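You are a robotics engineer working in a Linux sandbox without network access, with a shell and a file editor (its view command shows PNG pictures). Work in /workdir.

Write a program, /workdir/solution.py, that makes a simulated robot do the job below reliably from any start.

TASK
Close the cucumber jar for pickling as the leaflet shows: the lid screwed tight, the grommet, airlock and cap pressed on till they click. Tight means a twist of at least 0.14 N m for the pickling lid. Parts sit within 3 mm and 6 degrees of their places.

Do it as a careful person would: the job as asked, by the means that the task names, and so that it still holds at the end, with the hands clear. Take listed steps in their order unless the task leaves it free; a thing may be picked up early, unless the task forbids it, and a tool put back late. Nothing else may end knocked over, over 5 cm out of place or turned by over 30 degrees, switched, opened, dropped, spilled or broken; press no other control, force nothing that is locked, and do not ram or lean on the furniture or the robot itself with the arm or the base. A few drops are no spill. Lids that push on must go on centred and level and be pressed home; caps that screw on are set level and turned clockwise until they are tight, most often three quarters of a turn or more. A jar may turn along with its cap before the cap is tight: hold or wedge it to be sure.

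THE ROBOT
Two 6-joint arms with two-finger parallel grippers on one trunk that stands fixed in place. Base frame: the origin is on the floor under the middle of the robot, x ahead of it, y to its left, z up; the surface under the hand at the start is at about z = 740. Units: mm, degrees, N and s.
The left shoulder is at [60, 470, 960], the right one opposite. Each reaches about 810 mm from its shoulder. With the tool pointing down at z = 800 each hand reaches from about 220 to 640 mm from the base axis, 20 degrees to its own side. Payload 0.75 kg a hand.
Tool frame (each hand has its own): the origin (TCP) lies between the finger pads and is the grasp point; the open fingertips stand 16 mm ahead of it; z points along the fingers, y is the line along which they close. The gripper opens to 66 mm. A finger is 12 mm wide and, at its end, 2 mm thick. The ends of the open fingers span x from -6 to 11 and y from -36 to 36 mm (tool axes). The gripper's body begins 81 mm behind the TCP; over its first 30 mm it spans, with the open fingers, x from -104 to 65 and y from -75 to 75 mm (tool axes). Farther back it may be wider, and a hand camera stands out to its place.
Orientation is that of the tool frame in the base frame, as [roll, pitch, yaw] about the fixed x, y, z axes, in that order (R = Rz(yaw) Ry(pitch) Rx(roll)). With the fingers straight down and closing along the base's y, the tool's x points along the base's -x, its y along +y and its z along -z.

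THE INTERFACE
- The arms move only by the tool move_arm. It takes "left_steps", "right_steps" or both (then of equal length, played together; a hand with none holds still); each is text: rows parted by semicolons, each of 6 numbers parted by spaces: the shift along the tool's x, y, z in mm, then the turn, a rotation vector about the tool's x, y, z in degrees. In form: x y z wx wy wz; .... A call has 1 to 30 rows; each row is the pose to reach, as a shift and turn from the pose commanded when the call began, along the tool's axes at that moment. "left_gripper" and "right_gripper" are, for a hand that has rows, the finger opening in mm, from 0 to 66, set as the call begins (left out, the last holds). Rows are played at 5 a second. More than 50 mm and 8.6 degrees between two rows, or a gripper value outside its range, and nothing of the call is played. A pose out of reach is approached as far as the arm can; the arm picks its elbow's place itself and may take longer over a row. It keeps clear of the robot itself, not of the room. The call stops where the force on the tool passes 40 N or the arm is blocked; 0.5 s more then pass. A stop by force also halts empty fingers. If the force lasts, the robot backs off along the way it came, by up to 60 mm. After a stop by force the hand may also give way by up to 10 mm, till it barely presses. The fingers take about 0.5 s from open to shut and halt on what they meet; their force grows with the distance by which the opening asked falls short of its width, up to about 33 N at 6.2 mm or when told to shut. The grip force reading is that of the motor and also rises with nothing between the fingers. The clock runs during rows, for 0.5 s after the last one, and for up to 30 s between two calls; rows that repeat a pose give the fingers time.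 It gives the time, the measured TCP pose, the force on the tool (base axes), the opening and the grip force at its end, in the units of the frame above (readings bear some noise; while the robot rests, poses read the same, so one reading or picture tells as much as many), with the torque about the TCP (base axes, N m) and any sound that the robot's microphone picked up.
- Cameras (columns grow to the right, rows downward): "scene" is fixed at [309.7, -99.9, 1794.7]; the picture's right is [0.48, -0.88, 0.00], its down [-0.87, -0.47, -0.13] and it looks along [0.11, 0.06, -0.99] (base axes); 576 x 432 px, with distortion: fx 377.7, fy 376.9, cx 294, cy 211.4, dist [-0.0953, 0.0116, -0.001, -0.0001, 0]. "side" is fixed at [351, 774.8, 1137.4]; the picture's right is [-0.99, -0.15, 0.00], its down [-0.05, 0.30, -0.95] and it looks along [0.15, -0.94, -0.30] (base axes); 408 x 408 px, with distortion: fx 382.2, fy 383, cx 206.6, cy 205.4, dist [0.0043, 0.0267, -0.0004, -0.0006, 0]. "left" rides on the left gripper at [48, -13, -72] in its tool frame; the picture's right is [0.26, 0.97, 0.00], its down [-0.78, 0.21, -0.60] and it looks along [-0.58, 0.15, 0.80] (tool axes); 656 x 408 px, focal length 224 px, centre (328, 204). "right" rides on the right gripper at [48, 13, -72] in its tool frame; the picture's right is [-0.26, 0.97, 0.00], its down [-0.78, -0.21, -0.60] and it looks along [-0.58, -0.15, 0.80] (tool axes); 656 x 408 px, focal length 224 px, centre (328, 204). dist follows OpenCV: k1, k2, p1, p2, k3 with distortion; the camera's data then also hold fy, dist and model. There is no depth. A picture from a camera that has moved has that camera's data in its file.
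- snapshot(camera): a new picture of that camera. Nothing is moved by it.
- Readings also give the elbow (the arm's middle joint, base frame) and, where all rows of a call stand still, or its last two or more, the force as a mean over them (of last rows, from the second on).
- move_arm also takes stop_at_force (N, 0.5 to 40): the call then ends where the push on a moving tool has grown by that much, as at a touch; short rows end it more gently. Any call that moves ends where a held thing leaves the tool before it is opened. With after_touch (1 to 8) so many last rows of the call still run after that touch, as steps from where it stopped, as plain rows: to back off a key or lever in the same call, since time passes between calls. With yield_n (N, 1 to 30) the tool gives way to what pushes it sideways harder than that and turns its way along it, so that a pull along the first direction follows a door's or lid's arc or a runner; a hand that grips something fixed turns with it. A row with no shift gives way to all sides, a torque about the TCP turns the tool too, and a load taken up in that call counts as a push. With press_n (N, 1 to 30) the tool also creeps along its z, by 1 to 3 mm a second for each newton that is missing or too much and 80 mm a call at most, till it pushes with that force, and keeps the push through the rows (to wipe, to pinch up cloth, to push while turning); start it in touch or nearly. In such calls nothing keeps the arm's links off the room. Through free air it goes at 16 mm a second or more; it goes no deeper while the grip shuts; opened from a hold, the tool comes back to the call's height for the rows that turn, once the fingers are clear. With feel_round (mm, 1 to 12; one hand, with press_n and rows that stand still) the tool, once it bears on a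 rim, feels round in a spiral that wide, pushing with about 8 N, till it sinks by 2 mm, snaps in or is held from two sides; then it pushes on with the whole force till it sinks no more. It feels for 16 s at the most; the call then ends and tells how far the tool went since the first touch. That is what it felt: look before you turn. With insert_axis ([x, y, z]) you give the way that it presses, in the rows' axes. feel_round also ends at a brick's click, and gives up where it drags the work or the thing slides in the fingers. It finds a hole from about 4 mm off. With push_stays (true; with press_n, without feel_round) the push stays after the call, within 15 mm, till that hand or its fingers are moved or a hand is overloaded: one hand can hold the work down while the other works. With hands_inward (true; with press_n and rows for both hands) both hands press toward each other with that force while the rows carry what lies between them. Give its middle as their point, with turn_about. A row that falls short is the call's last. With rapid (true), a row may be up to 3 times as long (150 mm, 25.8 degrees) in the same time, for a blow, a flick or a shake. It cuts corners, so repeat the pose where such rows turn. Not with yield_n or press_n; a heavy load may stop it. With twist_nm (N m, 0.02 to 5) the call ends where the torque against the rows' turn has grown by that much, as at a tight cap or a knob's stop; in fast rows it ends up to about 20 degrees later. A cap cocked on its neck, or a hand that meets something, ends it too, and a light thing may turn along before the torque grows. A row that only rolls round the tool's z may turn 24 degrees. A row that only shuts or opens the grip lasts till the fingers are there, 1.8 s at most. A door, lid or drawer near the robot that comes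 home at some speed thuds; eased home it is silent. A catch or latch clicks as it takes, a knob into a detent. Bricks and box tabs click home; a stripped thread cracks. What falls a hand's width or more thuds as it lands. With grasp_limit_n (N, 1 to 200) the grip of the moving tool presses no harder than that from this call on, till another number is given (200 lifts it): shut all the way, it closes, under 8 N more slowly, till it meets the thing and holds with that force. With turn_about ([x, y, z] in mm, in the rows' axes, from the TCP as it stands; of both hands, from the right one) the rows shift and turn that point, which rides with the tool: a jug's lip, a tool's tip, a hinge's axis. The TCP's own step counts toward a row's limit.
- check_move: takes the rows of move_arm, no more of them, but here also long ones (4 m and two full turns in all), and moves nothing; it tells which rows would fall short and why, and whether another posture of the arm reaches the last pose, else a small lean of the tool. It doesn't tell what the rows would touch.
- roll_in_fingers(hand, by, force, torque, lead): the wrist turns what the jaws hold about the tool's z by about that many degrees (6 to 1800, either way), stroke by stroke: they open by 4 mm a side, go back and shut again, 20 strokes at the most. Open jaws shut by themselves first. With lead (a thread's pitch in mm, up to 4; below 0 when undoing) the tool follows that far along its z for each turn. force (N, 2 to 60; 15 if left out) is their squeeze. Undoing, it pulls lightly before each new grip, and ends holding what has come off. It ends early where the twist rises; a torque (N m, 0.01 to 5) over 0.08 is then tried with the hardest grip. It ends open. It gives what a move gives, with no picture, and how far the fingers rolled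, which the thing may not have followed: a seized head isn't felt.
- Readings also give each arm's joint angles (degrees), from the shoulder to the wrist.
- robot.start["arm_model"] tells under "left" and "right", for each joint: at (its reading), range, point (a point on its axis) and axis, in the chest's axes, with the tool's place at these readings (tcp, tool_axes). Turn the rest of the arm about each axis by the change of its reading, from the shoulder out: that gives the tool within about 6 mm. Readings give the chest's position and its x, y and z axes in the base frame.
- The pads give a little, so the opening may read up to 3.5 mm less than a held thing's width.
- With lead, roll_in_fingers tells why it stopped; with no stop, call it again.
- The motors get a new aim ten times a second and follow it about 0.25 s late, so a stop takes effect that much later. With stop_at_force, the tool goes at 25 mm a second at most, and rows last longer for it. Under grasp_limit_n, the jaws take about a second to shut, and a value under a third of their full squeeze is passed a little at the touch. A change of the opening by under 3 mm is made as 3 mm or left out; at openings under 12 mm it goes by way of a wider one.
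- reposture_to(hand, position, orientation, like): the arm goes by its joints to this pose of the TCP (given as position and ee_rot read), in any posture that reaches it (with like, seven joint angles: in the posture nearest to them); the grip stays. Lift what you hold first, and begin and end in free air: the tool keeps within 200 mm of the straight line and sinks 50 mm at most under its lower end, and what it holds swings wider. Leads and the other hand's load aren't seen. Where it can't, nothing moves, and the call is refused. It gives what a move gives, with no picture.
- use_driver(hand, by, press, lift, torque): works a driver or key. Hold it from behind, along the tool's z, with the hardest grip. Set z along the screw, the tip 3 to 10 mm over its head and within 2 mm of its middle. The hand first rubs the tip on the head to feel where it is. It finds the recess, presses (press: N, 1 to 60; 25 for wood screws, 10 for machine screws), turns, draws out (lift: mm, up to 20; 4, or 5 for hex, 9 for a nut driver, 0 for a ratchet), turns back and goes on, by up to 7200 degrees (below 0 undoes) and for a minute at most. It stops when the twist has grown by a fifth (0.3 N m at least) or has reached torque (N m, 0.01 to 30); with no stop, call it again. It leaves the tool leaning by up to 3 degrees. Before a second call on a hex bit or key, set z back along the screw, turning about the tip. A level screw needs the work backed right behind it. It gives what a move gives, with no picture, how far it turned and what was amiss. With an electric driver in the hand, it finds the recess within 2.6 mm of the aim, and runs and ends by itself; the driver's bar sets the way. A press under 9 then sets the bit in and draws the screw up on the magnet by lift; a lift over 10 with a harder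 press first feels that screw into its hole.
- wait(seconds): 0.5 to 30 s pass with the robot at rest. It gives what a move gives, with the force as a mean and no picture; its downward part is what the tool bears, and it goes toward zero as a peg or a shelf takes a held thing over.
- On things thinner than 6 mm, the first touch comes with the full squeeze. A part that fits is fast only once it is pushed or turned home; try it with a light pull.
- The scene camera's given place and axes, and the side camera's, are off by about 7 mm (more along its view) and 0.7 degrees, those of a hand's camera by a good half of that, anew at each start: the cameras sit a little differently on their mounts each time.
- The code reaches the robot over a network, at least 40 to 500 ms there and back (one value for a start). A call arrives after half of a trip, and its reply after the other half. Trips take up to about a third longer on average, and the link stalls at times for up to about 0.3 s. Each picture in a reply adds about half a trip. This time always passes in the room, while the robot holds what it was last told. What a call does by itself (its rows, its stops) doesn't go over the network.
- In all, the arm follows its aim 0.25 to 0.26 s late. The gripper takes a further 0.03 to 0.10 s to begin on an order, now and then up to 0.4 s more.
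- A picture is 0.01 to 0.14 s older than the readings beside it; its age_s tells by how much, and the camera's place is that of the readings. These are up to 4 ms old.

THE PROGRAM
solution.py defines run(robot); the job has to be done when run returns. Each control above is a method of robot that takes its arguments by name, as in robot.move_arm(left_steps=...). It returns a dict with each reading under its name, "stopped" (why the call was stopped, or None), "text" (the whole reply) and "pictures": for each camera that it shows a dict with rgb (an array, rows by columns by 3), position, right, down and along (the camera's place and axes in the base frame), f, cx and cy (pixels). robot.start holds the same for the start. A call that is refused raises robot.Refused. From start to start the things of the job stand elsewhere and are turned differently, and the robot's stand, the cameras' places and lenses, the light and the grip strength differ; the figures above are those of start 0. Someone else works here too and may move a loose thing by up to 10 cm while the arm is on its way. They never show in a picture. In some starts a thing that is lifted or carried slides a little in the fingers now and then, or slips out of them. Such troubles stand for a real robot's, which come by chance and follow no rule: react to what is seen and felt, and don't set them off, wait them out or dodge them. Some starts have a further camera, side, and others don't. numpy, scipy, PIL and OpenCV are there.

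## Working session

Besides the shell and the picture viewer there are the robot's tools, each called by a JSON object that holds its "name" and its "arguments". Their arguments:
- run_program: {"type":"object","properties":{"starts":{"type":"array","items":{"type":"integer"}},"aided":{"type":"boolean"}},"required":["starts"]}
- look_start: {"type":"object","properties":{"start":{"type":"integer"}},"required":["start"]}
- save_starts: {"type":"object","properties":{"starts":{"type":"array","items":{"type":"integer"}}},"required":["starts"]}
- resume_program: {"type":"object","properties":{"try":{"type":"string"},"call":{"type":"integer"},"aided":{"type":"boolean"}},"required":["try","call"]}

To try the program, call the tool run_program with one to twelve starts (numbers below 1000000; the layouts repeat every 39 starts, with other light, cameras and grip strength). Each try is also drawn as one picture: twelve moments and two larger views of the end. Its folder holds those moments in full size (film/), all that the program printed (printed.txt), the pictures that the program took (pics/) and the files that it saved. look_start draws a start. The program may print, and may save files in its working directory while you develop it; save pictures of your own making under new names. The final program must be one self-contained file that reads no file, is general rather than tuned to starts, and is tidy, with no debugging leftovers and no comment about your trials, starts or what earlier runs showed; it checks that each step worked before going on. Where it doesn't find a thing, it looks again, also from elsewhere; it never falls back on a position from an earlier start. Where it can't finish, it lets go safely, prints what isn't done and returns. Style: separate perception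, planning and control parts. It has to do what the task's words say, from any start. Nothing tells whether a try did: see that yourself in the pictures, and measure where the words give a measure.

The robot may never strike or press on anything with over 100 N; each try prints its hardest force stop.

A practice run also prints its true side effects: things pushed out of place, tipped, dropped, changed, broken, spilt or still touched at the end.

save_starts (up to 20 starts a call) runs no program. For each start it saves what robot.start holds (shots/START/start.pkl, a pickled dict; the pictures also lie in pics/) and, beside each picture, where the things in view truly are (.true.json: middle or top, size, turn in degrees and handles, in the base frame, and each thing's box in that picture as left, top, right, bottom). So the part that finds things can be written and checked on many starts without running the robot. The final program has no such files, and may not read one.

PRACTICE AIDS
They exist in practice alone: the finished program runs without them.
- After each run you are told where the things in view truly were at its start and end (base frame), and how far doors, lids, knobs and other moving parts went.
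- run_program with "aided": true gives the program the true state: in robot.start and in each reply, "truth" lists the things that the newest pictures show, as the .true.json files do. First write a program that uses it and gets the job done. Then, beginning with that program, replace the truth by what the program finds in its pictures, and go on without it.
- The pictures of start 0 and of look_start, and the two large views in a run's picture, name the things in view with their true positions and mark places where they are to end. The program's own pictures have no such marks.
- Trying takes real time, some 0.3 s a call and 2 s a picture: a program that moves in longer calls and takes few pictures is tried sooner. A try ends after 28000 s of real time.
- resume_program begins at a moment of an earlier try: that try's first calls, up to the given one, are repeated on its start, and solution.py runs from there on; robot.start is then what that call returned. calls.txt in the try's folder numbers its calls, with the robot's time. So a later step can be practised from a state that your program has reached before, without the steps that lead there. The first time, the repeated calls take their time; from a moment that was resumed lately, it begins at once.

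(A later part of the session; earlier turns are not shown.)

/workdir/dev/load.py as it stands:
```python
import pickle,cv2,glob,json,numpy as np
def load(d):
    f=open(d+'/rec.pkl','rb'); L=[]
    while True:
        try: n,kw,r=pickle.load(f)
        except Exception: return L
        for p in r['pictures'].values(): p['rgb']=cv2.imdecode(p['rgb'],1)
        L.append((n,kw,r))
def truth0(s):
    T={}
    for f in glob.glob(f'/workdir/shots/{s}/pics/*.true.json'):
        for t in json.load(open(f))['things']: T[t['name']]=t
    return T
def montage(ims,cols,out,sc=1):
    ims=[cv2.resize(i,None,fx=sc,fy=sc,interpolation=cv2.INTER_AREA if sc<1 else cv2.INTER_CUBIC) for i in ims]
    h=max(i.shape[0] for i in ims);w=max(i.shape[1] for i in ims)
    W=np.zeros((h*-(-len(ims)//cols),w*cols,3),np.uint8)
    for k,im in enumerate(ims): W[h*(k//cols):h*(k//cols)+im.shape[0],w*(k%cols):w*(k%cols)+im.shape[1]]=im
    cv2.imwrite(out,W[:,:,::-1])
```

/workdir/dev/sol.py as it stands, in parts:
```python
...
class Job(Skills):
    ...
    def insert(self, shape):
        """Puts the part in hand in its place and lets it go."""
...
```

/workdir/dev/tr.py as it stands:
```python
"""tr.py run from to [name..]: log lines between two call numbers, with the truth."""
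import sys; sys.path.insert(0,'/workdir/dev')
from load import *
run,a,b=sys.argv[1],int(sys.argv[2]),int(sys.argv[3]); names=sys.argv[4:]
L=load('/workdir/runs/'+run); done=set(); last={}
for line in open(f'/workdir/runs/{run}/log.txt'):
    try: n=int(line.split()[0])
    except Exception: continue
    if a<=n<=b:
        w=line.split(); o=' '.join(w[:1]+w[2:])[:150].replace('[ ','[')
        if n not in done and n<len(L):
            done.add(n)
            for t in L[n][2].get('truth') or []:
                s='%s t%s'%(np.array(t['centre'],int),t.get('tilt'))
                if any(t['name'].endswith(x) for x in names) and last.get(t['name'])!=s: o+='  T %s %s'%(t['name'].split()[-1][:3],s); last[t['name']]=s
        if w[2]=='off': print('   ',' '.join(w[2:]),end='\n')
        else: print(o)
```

```bash
cd /workdir && python3 dev/tr.py 026_start25 108 192 jar lid | grep -v "   off" | cut -c1-175 | grep -v "F \[.*g 55\| fit " | head -70; python3 - <<'E'
import sys; sys.path.insert(0,'dev')
from load import *
L=load('runs/026_start25')
print([(n,t['yaw']) for n in (100,118,130,140,148,159,170,181,182,190) for t in L[n][2].get('truth') or [] if t['name']=='cucumber jar'])
E
```

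```text
108 mv l 2 p [516.2 65.8 929.3] F [2.8 -2.8 1.1] tz 0.01 g 54.9 0.1  T jar [512  59 823] t0  T lid [512  59 917] t0
109 mv l 3 p [517.5 67.4 963.8] F [-2.7 3. -2.2] tz -0.04 g 54.9 0.1
109 INSPECT
110 mv l 3 p [517.6 68.2 992.5] F [-2.9 3.8 -2. ] tz 0.0 g 49.9 0.1
111 SCREW
111 STROKE left tilt 24 head 0 cost 5.6 85.0
112 mv l 8 p [517.3 64.9 965.2] F [-4.7 4.1 -1.3] tz -0.03 g 54.9 0.1
114 mv l 2 p [520.1 64.1 954.4] F [1.7 -1.8 1.8] tz -0.05 g 54.9 0.1
115 mv l 4 p [520.1 64.2 943.4] F [-1.2 0.4 1. ] tz 0.05 g 54.9 0.0
116 mv l 2 p [519.9 63.9 938.1] F [-0.9 0.3 0.7] tz 0.07 g 54.9 0.0
117 mv l 4 p [520.2 64.9 937.3] F [-0.2 0.4 5. ] tz 0.01 g 40.8 32.8
118 mv l 11 p [517.7 65. 927.7] F [-7.4 6.8 8.9] tz 0.05 g 40.8 32.7 {'twist_nm': 0.14}  T jar [514  60 823] t0  T lid [514  60 916] t0
118 swung 71.0
119 mv l 3 p [517.6 65. 927.4] F [-5.6 4.3 1.5] tz -0.06 g 40.8 32.4
120 mv l 2 p [519. 65.8 927.2] F [0. 0.6 0.7] tz -0.07 g 54.6 0.0
121 mv l 12 p [521.4 61.7 958.2] F [1.4 -1.3 0.2] tz -0.05 g 54.6 0.0
123 mv l 2 p [520.6 65.1 946.5] F [2.4 -3.6 2.6] tz -0.04 g 54.6 0.1
124 mv l 3 p [522. 65.5 940.1] F [-0.1 -0.3 1.2] tz 0.06 g 54.6 0.2
125 mv l 2 p [522.4 65.5 939.2] F [-0.4 0.7 2.1] tz 0.06 g 54.6 0.1
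126 mv l 2 p [522.3 65.4 937.1] F [-1.2 1.3 1.2] tz 0.02 g 54.6 0.0
127 mv l 4 p [522.2 65.8 936.7] F [0.2 -1.1 6.1] tz -0.05 g 40.8 33.1
128 mv l 11 p [517.9 64.8 927.3] F [-7. 5.9 10.7] tz 0.06 g 40.8 32.5 {'twist_nm': 0.14}  T lid [514  60 914] t0
128 swung 72.0
129 mv l 3 p [517.9 64.5 926.9] F [-2.3 1.9 5.7] tz -0.1 g 40.8 33.3
130 mv l 2 p [518. 64.7 925.6] F [1.2 -1.5 2.1] tz 0.02 g 54.9 0.1
131 mv l 12 p [521.5 64.5 951.4] F [-4.5 3.9 -1. ] tz -0.05 g 54.9 0.1
133 mv l 2 p [520.6 65. 943.6] F [-0.2 -0.4 0.5] tz -0.03 g 54.9 0.1
134 mv l 2 p [523.1 63.4 943.3] F [0.8 -0.7 1.9] tz 0.0 g 54.9 0.1
135 mv l 2 p [522.8 66. 934.2] F [-1.5 1.2 -0.1] tz -0.05 g 54.9 0.2
136 mv l 2 p [522.5 65.2 933. ] F [-2.4 1.9 0.2] tz 0.0 g 54.9 0.0
137 mv l 2 p [522.3 65.6 932.9] F [-3.8 4.2 -2. ] tz 0.03 g 54.9 0.0
138 mv l 2 p [521.8 64. 932.7] F [-2.9 3.4 -0.5] tz 0.03 g 54.9 0.2
139 mv l 4 p [522. 64.7 933. ] F [-1. 0.6 -0. ] tz -0.01 g 40.8 33.0  T jar [514  59 823] t0  T lid [515  59 915] t0
140 mv l 11 p [520.5 66.5 923. ] F [-8.6 6. 9. ] tz 0.08 g 40.8 32.4 {'twist_nm': 0.14}  T jar [517  61 823] t0  T lid [517  61 913] t0
140 swung 72.0
141 mv l 3 p [520. 67. 922.5] F [0.9 -1.7 7.7] tz -0.04 g 40.8 33.0
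142 mv l 2 p [520.8 67.3 922.6] F [-3.3 2.6 0.7] tz -0.03 g 54.9 0.1
143 mv l 12 p [523.8 62.9 953.6] F [1.2 -0.7 0.7] tz -0.04 g 54.9 0.0
145 mv l 2 p [525.4 66.6 946.8] F [2.5 -2.9 1.6] tz 0.05 g 54.9 0.2
146 mv l 3 p [524.7 66. 935.9] F [1.3 -2. 2. ] tz 0.02 g 54.9 0.0
147 mv l 4 p [525.1 66.5 935.2] F [1.5 -2.3 5.6] tz 0.0 g 40.8 33.0
148 mv l 11 p [522.8 66.2 925.3] F [-8. 7.3 12.2] tz 0.06 g 40.8 32.8 {'twist_nm': 0.14}  T jar [519  62 823] t0  T lid [519  61 912] t0
148 swung 73.0
149 mv l 3 p [522.7 66.1 925. ] F [-2. 1.3 5.6] tz 0.06 g 40.8 32.5  T lid [520  61 912] t0
150 mv l 2 p [523.5 67.4 924.6] F [-0.6 0.7 1.8] tz -0.05 g 54.9 0.0  T lid [519  62 912] t0
151 mv l 12 p [526. 63.3 951.3] F [-0.4 -0.1 0.6] tz -0.06 g 54.9 0.0
153 mv l 2 p [524.6 69.4 934.4] F [-1.5 1.8 -0.5] tz -0.03 g 54.9 0.0
154 mv l 2 p [527.9 65.4 939.1] F [-4.1 4.5 -0.8] tz 0.03 g 54.9 0.0
155 mv l 2 p [528.5 64.3 936.6] F [2.6 -3.1 1.4] tz -0.04 g 54.9 0.0
156 mv l 2 p [527.6 67.1 935.3] F [-0.9 0.7 0.5] tz 0.02 g 54.9 0.0
157 mv l 2 p [527.9 66.8 934.2] F [-4.5 3.3 -0.9] tz -0.02 g 54.9 0.1
158 mv l 4 p [527.9 67.1 934. ] F [-2.6 2. 2.6] tz 0.02 g 40.8 32.6
159 mv l 11 p [527.2 68.8 924.3] F [-7. 4.8 10.2] tz 0.07 g 40.8 32.8 {'twist_nm': 0.14}  T jar [524  64 823] t0  T lid [524  64 911] t0
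159 swung 72.0
160 mv l 3 p [527.2 68.7 924. ] F [0.2 0.5 6.4] tz -0.1 g 40.8 32.6
161 mv l 2 p [528.8 69.2 923.7] F [0.3 0.1 1.6] tz -0.02 g 54.9 0.0
162 mv l 12 p [528.9 64.2 950.8] F [1.4 0. 1.7] tz -0.07 g 54.9 0.0
164 mv l 2 p [532.8 69. 946.3] F [0.1 -0.7 1.5] tz 0.04 g 54.9 0.0
165 mv l 3 p [532.5 68.1 936.1] F [-0.6 0. 1.5] tz 0.07 g 54.9 0.0
166 mv l 2 p [532.4 68.6 933.3] F [1.2 -1. 1.2] tz 0.07 g 54.9 0.0
167 mv l 4 p [532.5 69.4 932.7] F [-0.7 -0.2 4.8] tz -0.05 g 40.8 33.1
168 mv l 11 p [528.5 68.5 922.7] F [-9.5 7. 13.1] tz 0.11 g 40.8 32.7 {'twist_nm': 0.14}  T lid [525  64 910] t0
168 swung 73.0
169 mv l 3 p [528.5 68.4 922.4] F [-3.4 2. 6.4] tz 0.03 g 40.8 32.9
170 mv l 2 p [528.1 68.7 920.5] F [0.7 -0.8 2.1] tz 0.02 g 54.9 0.1  T lid [524  64 910] t0
171 mv l 12 p [531.4 68.6 936.9] F [-1.8 2.2 -0.7] tz -0.01 g 54.9 0.1
174 mv l 2 p [532.4 68.6 936.2] F [0.9 -1. -0.5] tz -0.07 g 54.9 0.0
175 mv l 2 p [534.5 66.1 937.3] F [-1.2 0.7 -0.8] tz -0.02 g 54.9 0.1
176 mv l 2 p [535.4 66.9 936.2] F [-1.8 1.8 -0.4] tz -0.07 g 54.9 0.1
177 mv l 2 p [534. 66.9 934.2] F [2. -2.4 1.2] tz 0.04 g 54.9 0.0
[(100, 7.0), (118, 4.0), (130, 4.0), (140, 0.0), (148, -2.0), (159, -9.0), (170, -10.0), (181, -15.0), (182, -14.0), (190, -14.0)]
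```

```bash
cd /workdir && grep -vE " mv |  off " runs/026_start18/log.txt | awk '/CHECKPOINT grommet/,/CHECKPOINT airlock/' | cut -c1-150 | head -40; python3 dev/replay.py dev/sol_026.py 026_start18 026_start21 026_start25 2>&1 | grep -v ": "; cat dev/t_end.py | head -30
```

```text
172 361.2 CHECKPOINT grommet call 172
172 361.2 PICK grommet right tilt 0 head 65 cost 0.6 [302.3  37.3 748.4]
174 366.7     fit p174 grommet 0.89/1.00/1.00 d [ 0.7 -1.   0.3] 0.0 deg foot [303.   36.3 740.3] 
174 366.7     fit p174 grommet 0.89/1.00/1.00 d [-0.  -0.   0.1] 0.0 deg foot [303.   36.3 740.4] 
176 369.0     fit p176 grommet 0.09/1.00/0.00 d [-0.4  0.9  0. ] 0.0 deg foot [302.7  37.2 740.4] BAD
176 369.0 TROUBLE the grommet is not between the fingers
176 369.0 BACK_OFF
178 372.8 FIND
180 374.3 SWEEP
180 374.3     fit p180 grommet 0.75/1.00/0.99 d [-0.8  0.7 -0.2] 2.8 deg foot [378.8  90.8 746.1] 
184 379.4     fit p182 grommet 0.84/1.00/1.00 d [-1.2 -2.5  0.9] 0.0 deg foot [374.4  82.  740.9] 
184 379.4     fit p184 grommet 0.85/1.00/1.00 d [-1.4 -2.8  0.4] 0.0 deg foot [374.2  81.7 740.4] 
184 379.4     fit p182 grommet 0.36/1.00/1.00 d [-3.7 -3.4  0.9] 4.2 deg foot [364.8  81.1 747.2] BAD
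184 379.4     fit p184 grommet 0.48/1.00/0.94 d [-4.9 -4.2 -0.1] 5.8 deg foot [363.7  80.3 746.2] BAD
184 379.4     fit p182 grommet 0.38/1.00/0.99 d [-3.6 -3.3  0.6] 1.5 deg foot [365.2  79.3 746.9] BAD
184 379.4     fit p184 grommet 0.46/1.00/0.95 d [-4.9 -3.5  0. ] 1.8 deg foot [363.9  79.1 746.3] BAD
184 379.4     fit p182 grommet 0.34/1.00/0.98 d [-3.7 -3.5  1.3] 1.8 deg foot [365.8  77.5 747.6] BAD
184 379.4     fit p184 grommet 0.38/1.00/0.96 d [-3.8 -4.6 -0.1] 1.5 deg foot [365.7  76.4 746.1] BAD
184 379.4     fit p182 grommet 0.34/1.00/0.98 d [-3.4 -3.8  0.2] 2.4 deg foot [367.2  75.7 746.5] BAD
184 379.4     fit p184 grommet 0.42/1.00/0.97 d [-3.4 -5.2  0.2] 1.2 deg foot [367.3  74.3 746.5] BAD
184 379.4     fit p182 grommet 0.34/1.00/0.98 d [-2.4 -4.7  0.2] 0.0 deg foot [369.7  73.7 746.5] BAD
184 379.4     fit p184 grommet 0.47/1.00/0.94 d [-2.5 -6.3 -0.2] 3.9 deg foot [369.6  72.1 746.1] BAD
184 379.4     fit p182 grommet 0.36/1.00/1.00 d [-0.4 -5.2  0.8] 7.7 deg foot [373.3  72.5 747.1] BAD
184 379.4     fit p184 grommet 0.46/1.00/0.96 d [-2.6 -5.9 -0.4] 1.8 deg foot [371.1  71.8 745.9] BAD
184 379.4     fit p182 grommet 0.40/1.00/1.00 d [-0.6 -4.9  0.6] 3.3 deg foot [375.   72.5 746.9] BAD
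184 379.4     fit p184 grommet 0.42/1.00/0.98 d [-2.2 -5.3 -0.3] 5.6 deg foot [373.4  72.2 746. ] BAD
184 379.4     fit p182 grommet 0.37/1.00/1.00 d [-0.8 -4.7 -0.4] 2.0 deg foot [376.6  73.  745.9] BAD
184 379.4     fit p184 grommet 0.37/1.00/1.00 d [ 0.  -4.2 -0.4] 2.4 deg foot [377.5  73.5 745.9] BAD
184 379.4     fit p182 grommet 0.36/1.00/1.00 d [ 0.1 -4.2  0.5] 1.9 deg foot [379.2  74.2 746.8] BAD
184 379.4     fit p184 grommet 0.39/1.00/1.00 d [ 0.1 -4.1 -1.1] 2.7 deg foot [379.2  74.3 745.2] BAD
184 379.4     fit p182 grommet 0.36/1.00/1.00 d [ 0.1 -4.1  1.1] 0.7 deg foot [380.6  75.4 747.4] BAD
184 379.4     fit p184 grommet 0.44/1.00/0.98 d [ 3.3 -1.8 -2.8] 10.3 deg foot [383.8  77.7 743.5] BAD
184 379.4     fit p182 grommet 0.40/1.00/1.00 d [ 1.  -2.9  1.2] 6.6 deg foot [382.7  78.1 747.5] BAD
184 379.4     fit p184 grommet 0.42/1.00/0.99 d [ 3.  -1.4 -1.6] 13.8 deg foot [384.7  79.6 744.7] BAD
184 379.4     fit p182 grommet 0.53/1.00/1.00 d [ 1.3 -2.1  1.5] 8.4 deg foot [383.7  80.6 747.8] BAD
184 379.4     fit p184 grommet 0.58/1.00/1.00 d [ 1.8 -0.7 -0.4] 13.4 deg foot [384.2  82.  745.9] 
184 379.4     fit p182 grommet 0.57/1.00/1.00 d [ 1.1 -3.1  1.7] 0.2 deg foot [383.7  81.4 748. ] 
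184 379.4     fit p184 grommet 0.59/1.00/1.00 d [ 1.8 -1.2 -1. ] 6.2 deg foot [384.4  83.3 745.3] 
184 379.4     fit p182 grommet 0.56/1.00/1.00 d [ 0.7 -2.6  1.8] 1.0 deg foot [383.2  83.7 748.1] 
184 379.4     fit p184 grommet 0.62/1.00/1.00 d [ 1.4 -0.2 -0.9] 8.1 deg foot [383.8  86.1 745.4] 
026_start18 322 323 329
026_start21 404 405 359
026_start25 476 477 264
"""t_end.py run..: true end positions relative to the jar (aided runs)."""
import sys; sys.path.insert(0,'/workdir/dev')
from load import *
for run in sys.argv[1:]:
    L=load('/workdir/runs/'+run); T={}
    for x in L:
        for t in x[2].get('truth') or []: T[t['name']]=t
    j=np.array(T['cucumber jar']['centre'])
    print(run,'jar',j[:2],*['%s (%.0f,%.0f) %.0f t%s |'%(k.split()[-1][:5],*(np.array(t['centre'])-j)[:2],t['centre'][2],t.get('tilt')) for k,t in T.items() if k.split()[-1] in('press','weight','lid','grommet','airlock','float','cap')])
```

```bash
cd /workdir; free -m; ls; wc -l dev/src/*.py
```

```text
               total        used        free      shared  buff/cache   available
Mem:            3984         328        3322          13         563        3656
Swap:              0           0           0
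dev
fits
pics
runs
shots
solution.py
start0
v
   122 dev/src/10_geometry.py
   113 dev/src/15_parts.py
   521 dev/src/20_perception.py
   178 dev/src/25_world.py
   380 dev/src/30_planning.py
   199 dev/src/40_control.py
   333 dev/src/45_skills.py
   348 dev/src/50_job.py
  2194 total
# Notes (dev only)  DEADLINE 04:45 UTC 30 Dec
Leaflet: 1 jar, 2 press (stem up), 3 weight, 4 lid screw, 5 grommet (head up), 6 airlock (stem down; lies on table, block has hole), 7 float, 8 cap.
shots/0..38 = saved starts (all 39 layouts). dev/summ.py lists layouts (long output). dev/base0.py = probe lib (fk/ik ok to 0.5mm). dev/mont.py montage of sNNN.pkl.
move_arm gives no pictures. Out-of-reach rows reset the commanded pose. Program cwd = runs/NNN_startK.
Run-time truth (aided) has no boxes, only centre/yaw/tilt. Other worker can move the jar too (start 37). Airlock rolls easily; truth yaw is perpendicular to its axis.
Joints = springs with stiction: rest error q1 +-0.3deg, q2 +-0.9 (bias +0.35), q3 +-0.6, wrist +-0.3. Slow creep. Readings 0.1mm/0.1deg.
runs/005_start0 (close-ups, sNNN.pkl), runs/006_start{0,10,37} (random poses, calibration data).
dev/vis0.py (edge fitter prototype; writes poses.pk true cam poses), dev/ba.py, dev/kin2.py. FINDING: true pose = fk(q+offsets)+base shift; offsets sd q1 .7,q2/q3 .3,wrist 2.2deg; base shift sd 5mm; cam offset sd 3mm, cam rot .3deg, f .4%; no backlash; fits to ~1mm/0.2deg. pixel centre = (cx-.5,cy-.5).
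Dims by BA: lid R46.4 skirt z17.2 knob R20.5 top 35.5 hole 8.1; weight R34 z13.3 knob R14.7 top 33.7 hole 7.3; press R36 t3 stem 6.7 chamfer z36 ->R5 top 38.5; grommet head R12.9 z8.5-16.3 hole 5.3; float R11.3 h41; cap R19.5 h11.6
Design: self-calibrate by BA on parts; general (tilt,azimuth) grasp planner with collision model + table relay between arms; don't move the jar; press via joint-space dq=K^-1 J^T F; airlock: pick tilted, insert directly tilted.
runs/008_start0: s0-4 finger openings 66,50,34,18,0; s5-9 side views lid,weight,grommet,press,airlock; s10-19 gripper; s20-22 jar; s23 airlock. Stiffness Nm/rad ~ q1 86,q2 265,q3 120-150,q5 100 (dev/stiff.py). Plain Cartesian push gives 40-100% lateral force. Wrist singular near tilt 45 at table height (use |q4|<=90 branch).
```

```bash
cd /workdir; cat dev/src/00*.py dev/src/10_geometry.py dev/src/15_parts.py
```

```text
"""Closes the cucumber jar for pickling: press, weight, lid, grommet, airlock, float, cap.

The file has five parts: geometry, perception, planning, control and the job itself.
Lengths are in mm, angles in degrees, forces in N and torques in N m.
"""
import time
from contextlib import suppress
from copy import copy
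from dataclasses import dataclass, field, replace
from functools import cache
from itertools import product

import cv2
import numpy as np
from scipy.linalg import block_diag
from scipy.spatial.transform import Rotation

# =============================================================================================
# Geometry: rotations, the arms and the parts
# =============================================================================================

UP = np.array([0.0, 0.0, 1.0])
LEVEL = np.array([1.0, 1.0, 0.0])
SIDES = {"left": -1, "right": 1}
JOINT_MIN = np.array([-175.0, -104.0, 2.0, -175.0, -105.0, -175.0])
JOINT_MAX = np.array([175.0, 70.0, 178.0, 175.0, 126.0, 175.0])
UPPER_ARM = np.array([60.0, 0.0, 300.0])
FOREARM = 300.0
WRIST_TO_TCP = 199.7


class Trouble(Exception):
    """A step did not work out; the message says what was seen or felt."""


def unit(v):
    return v / np.maximum(np.linalg.norm(v, axis=-1, keepdims=True), 1e-9)


def level_length(v):
    return np.hypot(v[..., 0], v[..., 1])


def turn(rotvec):
    return Rotation.from_rotvec(rotvec, degrees=True).as_matrix()


def rotvec_of(matrix):
    return Rotation.from_matrix(matrix).as_rotvec(degrees=True)


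def about(axis, angle):
    """Rotation matrices about the x (0), y (1) or z (2) axis, for one angle or many."""
    a = np.radians(angle)
    i, j = (axis + 1) % 3, (axis + 2) % 3
    m = np.zeros(np.shape(a) + (3, 3))
    m[..., axis, axis] = 1.0
    m[..., i, i] = m[..., j, j] = np.cos(a)
    m[..., j, i] = np.sin(a)
    m[..., i, j] = -np.sin(a)
    return m


def frame_along(axis):
    """A rotation whose z is the given axis."""
    z = unit(np.asarray(axis, float))
    x = unit(np.cross([0.0, 1.0, 0.0] if abs(z[1]) < 0.9 else [1.0, 0.0, 0.0], z))
    return np.column_stack([x, np.cross(z, x), z])


def angle_between(a, b):
    return np.degrees(np.arccos(np.clip(np.sum(unit(a) * unit(b), axis=-1), -1, 1)))


def bearing(v):
    return np.degrees(np.arctan2(v[..., 1], v[..., 0]))


def hand_axes(heading, tilt):
    """Tool axes with a level closing line, the fingers leaning by tilt toward the heading."""
    return about(2, heading) @ about(1, 180.0 - np.asarray(tilt, float))


def shoulder(side):
    return np.array([60.0, -470.0 * SIDES[side], 960.0])


def arm_chain(side, q):
    """Elbow, wrist, TCP and tool axes at the joint angles q (one set or many)."""
    s = SIDES[side]
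    axes = about(2, s * q[..., 0]) @ about(1, q[..., 1])
    elbow = shoulder(side) + axes @ UPPER_ARM
    axes = axes @ about(1, q[..., 2])
    wrist = elbow + FOREARM * axes[..., 2]
    axes = axes @ about(2, s * q[..., 3]) @ about(1, q[..., 4]) @ about(2, s * q[..., 5])
    return elbow, wrist, wrist + WRIST_TO_TCP * axes[..., 2], axes


def arm_joints(side, tcp, axes):
    """Joint angles, elbow up and wrist bent forward, for tool poses; NaN where out of reach."""
    s = SIDES[side]
    wrist = tcp - WRIST_TO_TCP * axes[..., 2] - shoulder(side)
    upper = np.linalg.norm(UPPER_ARM)
    crank = np.degrees(np.arctan2(UPPER_ARM[0], UPPER_ARM[2]))
    cosine = (np.sum(wrist**2, axis=-1) - upper**2 - FOREARM**2) / (2 * upper * FOREARM)
    bend = np.arccos(np.where(np.abs(cosine) <= 1, cosine, np.nan))
    lean = np.arctan2(np.hypot(wrist[..., 0], wrist[..., 1]), wrist[..., 2])
    lean = lean - np.arctan2(FOREARM * np.sin(bend), upper + FOREARM * np.cos(bend))
    waist, lift, elbow = bearing(wrist), np.degrees(lean) - crank, np.degrees(bend) + crank
    m = np.swapaxes(about(2, waist) @ about(1, lift + elbow), -1, -2) @ axes
    roll = np.degrees(np.arctan2(m[..., 1, 2], m[..., 0, 2]))
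    pitch = np.degrees(np.arccos(np.clip(m[..., 2, 2], -1, 1)))
    spin = np.degrees(np.arctan2(m[..., 2, 1], -m[..., 2, 0]))
    return np.stack([s * waist, lift, elbow, s * roll, pitch, s * spin], axis=-1)


def arm_jacobian(side, q, point=(0.0, 0.0, 0.0)):
    """Shift (mm) of a point of the tool and turn (degrees) of the tool, per degree of each joint."""
    _, _, tcp, axes = arm_chain(side, q + np.vstack([np.zeros(6), 1e-3 * np.eye(6)]))
    places = tcp + axes @ np.asarray(point, float)
    return 1e3 * np.hstack([places[1:] - places[0], rotvec_of(axes[1:] @ axes[0].T)]).T

TABLE_Z = 740.0


@dataclass(frozen=True)
class Shape:
    """A round part: its section as (radius, height) corners, and the range of its colour.

    The colour is given against the table's wood, as lowest and highest values of
    log(red / green), log(blue / green) and log(green). Rings are further circles that show
    as edges; of a clear part only they and the flanks do. Haze is how broad its contour looks.
    Leans are the angles from upright at which it can rest on the table, the usual one first.
    """
    name: str
    profile: tuple
    colour: tuple
    rings: tuple = ()
    clear: bool = False
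    haze: float = 0.0
    leans: tuple = (0,)

    @property
    def radius(self):
        return max(r for r, _ in self.profile)

    @property
    def height(self):
        return max(z for _, z in self.profile)


WOOD_COLOUR = ((-0.15, -0.2, -1.0), (0.15, 0.24, 0.5))
WHITE_COLOUR = ((-0.42, 0.26, 0.25), (-0.2, 0.55, 1.2))
JAR = Shape("jar", ((0, 0), (47, 0), (47, 125), (41.5, 148), (41.5, 165), (38, 165),
                    (38, 121), (0, 121)),
            ((-0.55, -0.25, -0.9), (-0.22, 0.24, 0.25)),
            rings=((38, 165), (41.5, 165), (43.5, 126.5)), clear=True)
PRESS = Shape("press", ((0, 0), (36, 0), (36, 3), (6.7, 3), (6.7, 36), (5, 38.5), (0, 38.5)),
              ((-1.4, -0.45, -1.0), (-0.58, 0.22, 0.7)), leans=(0, 131))
WEIGHT = Shape("weight", ((7.3, 0), (34, 0), (34, 13.3), (14.7, 13.3), (14.7, 33.7), (7.3, 33.7)),
               ((-0.9, 0.35, -0.8), (-0.45, 0.7, 0.9)), leans=(0, 133))
LID = Shape("lid", ((8.1, 0), (46.4, 0), (46.4, 17.2), (20.5, 17.2), (20.5, 35.5), (8.1, 35.5)),
            ((-0.42, 0.26, 0.1), (-0.2, 0.55, 1.2)))
GROMMET = Shape("grommet", ((5.2, 0), (7.5, 0), (7.5, 8.6), (12.9, 8.6), (12.9, 15.6), (11.9, 16.8),
                            (5.2, 16.8)),
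                ((-0.45, 0.2, -2.6), (-0.05, 0.65, -0.6)), leans=(0, 57, 90, 180))
AIRLOCK = Shape("airlock", ((0, 0), (3.2, 0), (4.2, 2), (4.2, 17.5), (16.5, 30.5), (16.5, 92.3),
                            (14.5, 92.3), (14.5, 31.5), (0, 31.5)),
                ((-0.42, 0.22, -0.4), (-0.15, 0.52, 0.42)),
                rings=((16.8, 59.6), (16.8, 60.9)), haze=1.0, leans=(90, 180))
FLOAT = Shape("float", ((0, 0), (11.5, 0), (11.5, 39.4), (9.5, 41.6), (0, 41.6)),
              ((-0.4, -1.8, -0.7), (0.1, -0.32, 1.0)), leans=(0, 90, 180))
CAP = Shape("cap", ((0, 10), (17.7, 10), (17.7, 0), (20, 0), (20, 10.5), (18.8, 12), (0, 12)),
            ((0.22, 0.1, -1.3), (1.3, 0.6, 0.6)), leans=(0, 90, 180))
BLOCK = Shape("block", ((0, 0), (45, 0), (45, 28), (0, 28)),     # a cylinder round its corners
              ((-0.27, -0.03, 0.3), (-0.08, 0.2, 0.9)))
PARTS = (PRESS, WEIGHT, LID, GROMMET, AIRLOCK, FLOAT, CAP)


@dataclass(frozen=True)
class Thing:
    """A part in a pose: the middle of its underside and the direction of its axis."""
    shape: Shape
    foot: np.ndarray
    axis: np.ndarray = field(default_factory=UP.copy)

    def at(self, height):
        return self.foot + height * self.axis

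    @property
    def middle(self):
        return self.at(self.shape.height / 2)

    @property
    def lying(self):
        return abs(self.axis[2]) < 0.95

    @property
    def frame(self):
        """Axes round its own one that change little when it is turned a little on the table."""
        if self.lying:
            return about(2, bearing(self.axis)) @ about(1, angle_between(self.axis, UP))
        return frame_along(self.axis)

    def moved(self, shift):
        return replace(self, foot=self.foot + shift)

    def carried(self, place, axes):
        """This thing, given in a frame with that place and those axes, in the outer frame."""
        return Thing(self.shape, place + axes @ self.foot, axes @ self.axis)

    def seen_from(self, place, axes):
        return self.carried(-place @ axes, axes.T)

    def points(self, radius, height, angle):
        local = np.stack(np.broadcast_arrays(radius * np.cos(angle), radius * np.sin(angle),
                                             height), axis=-1)
        return self.foot + local @ frame_along(self.axis).T

    def hull(self, count=12):
        """Points round each corner of the section."""
        radius, height = np.array(self.shape.profile, float).T[:, :, None]
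        return self.points(radius, height, np.linspace(0, 2 * np.pi, count, endpoint=False))


def resting(shape, xy=(0.0, 0.0), axis=UP):
    """The part on the table, its middle over xy."""
    thing = Thing(shape, -axis * shape.height / 2, axis)
    return thing.moved(np.r_[xy[0], xy[1], TABLE_Z - thing.hull(72)[..., 2].min()])


def table_poses(shape, leans, xy=(0.0, 0.0), count=24):
    """The part on the table at each of these leans, in so many headings."""
    return [resting(shape, xy, about(2, heading) @ about(1, lean)[:, 2]) for lean in leans
            for heading in np.arange(count if lean % 180 else 1) * 360 / count]cat: 'dev/src/00*.py': No such file or directory
```

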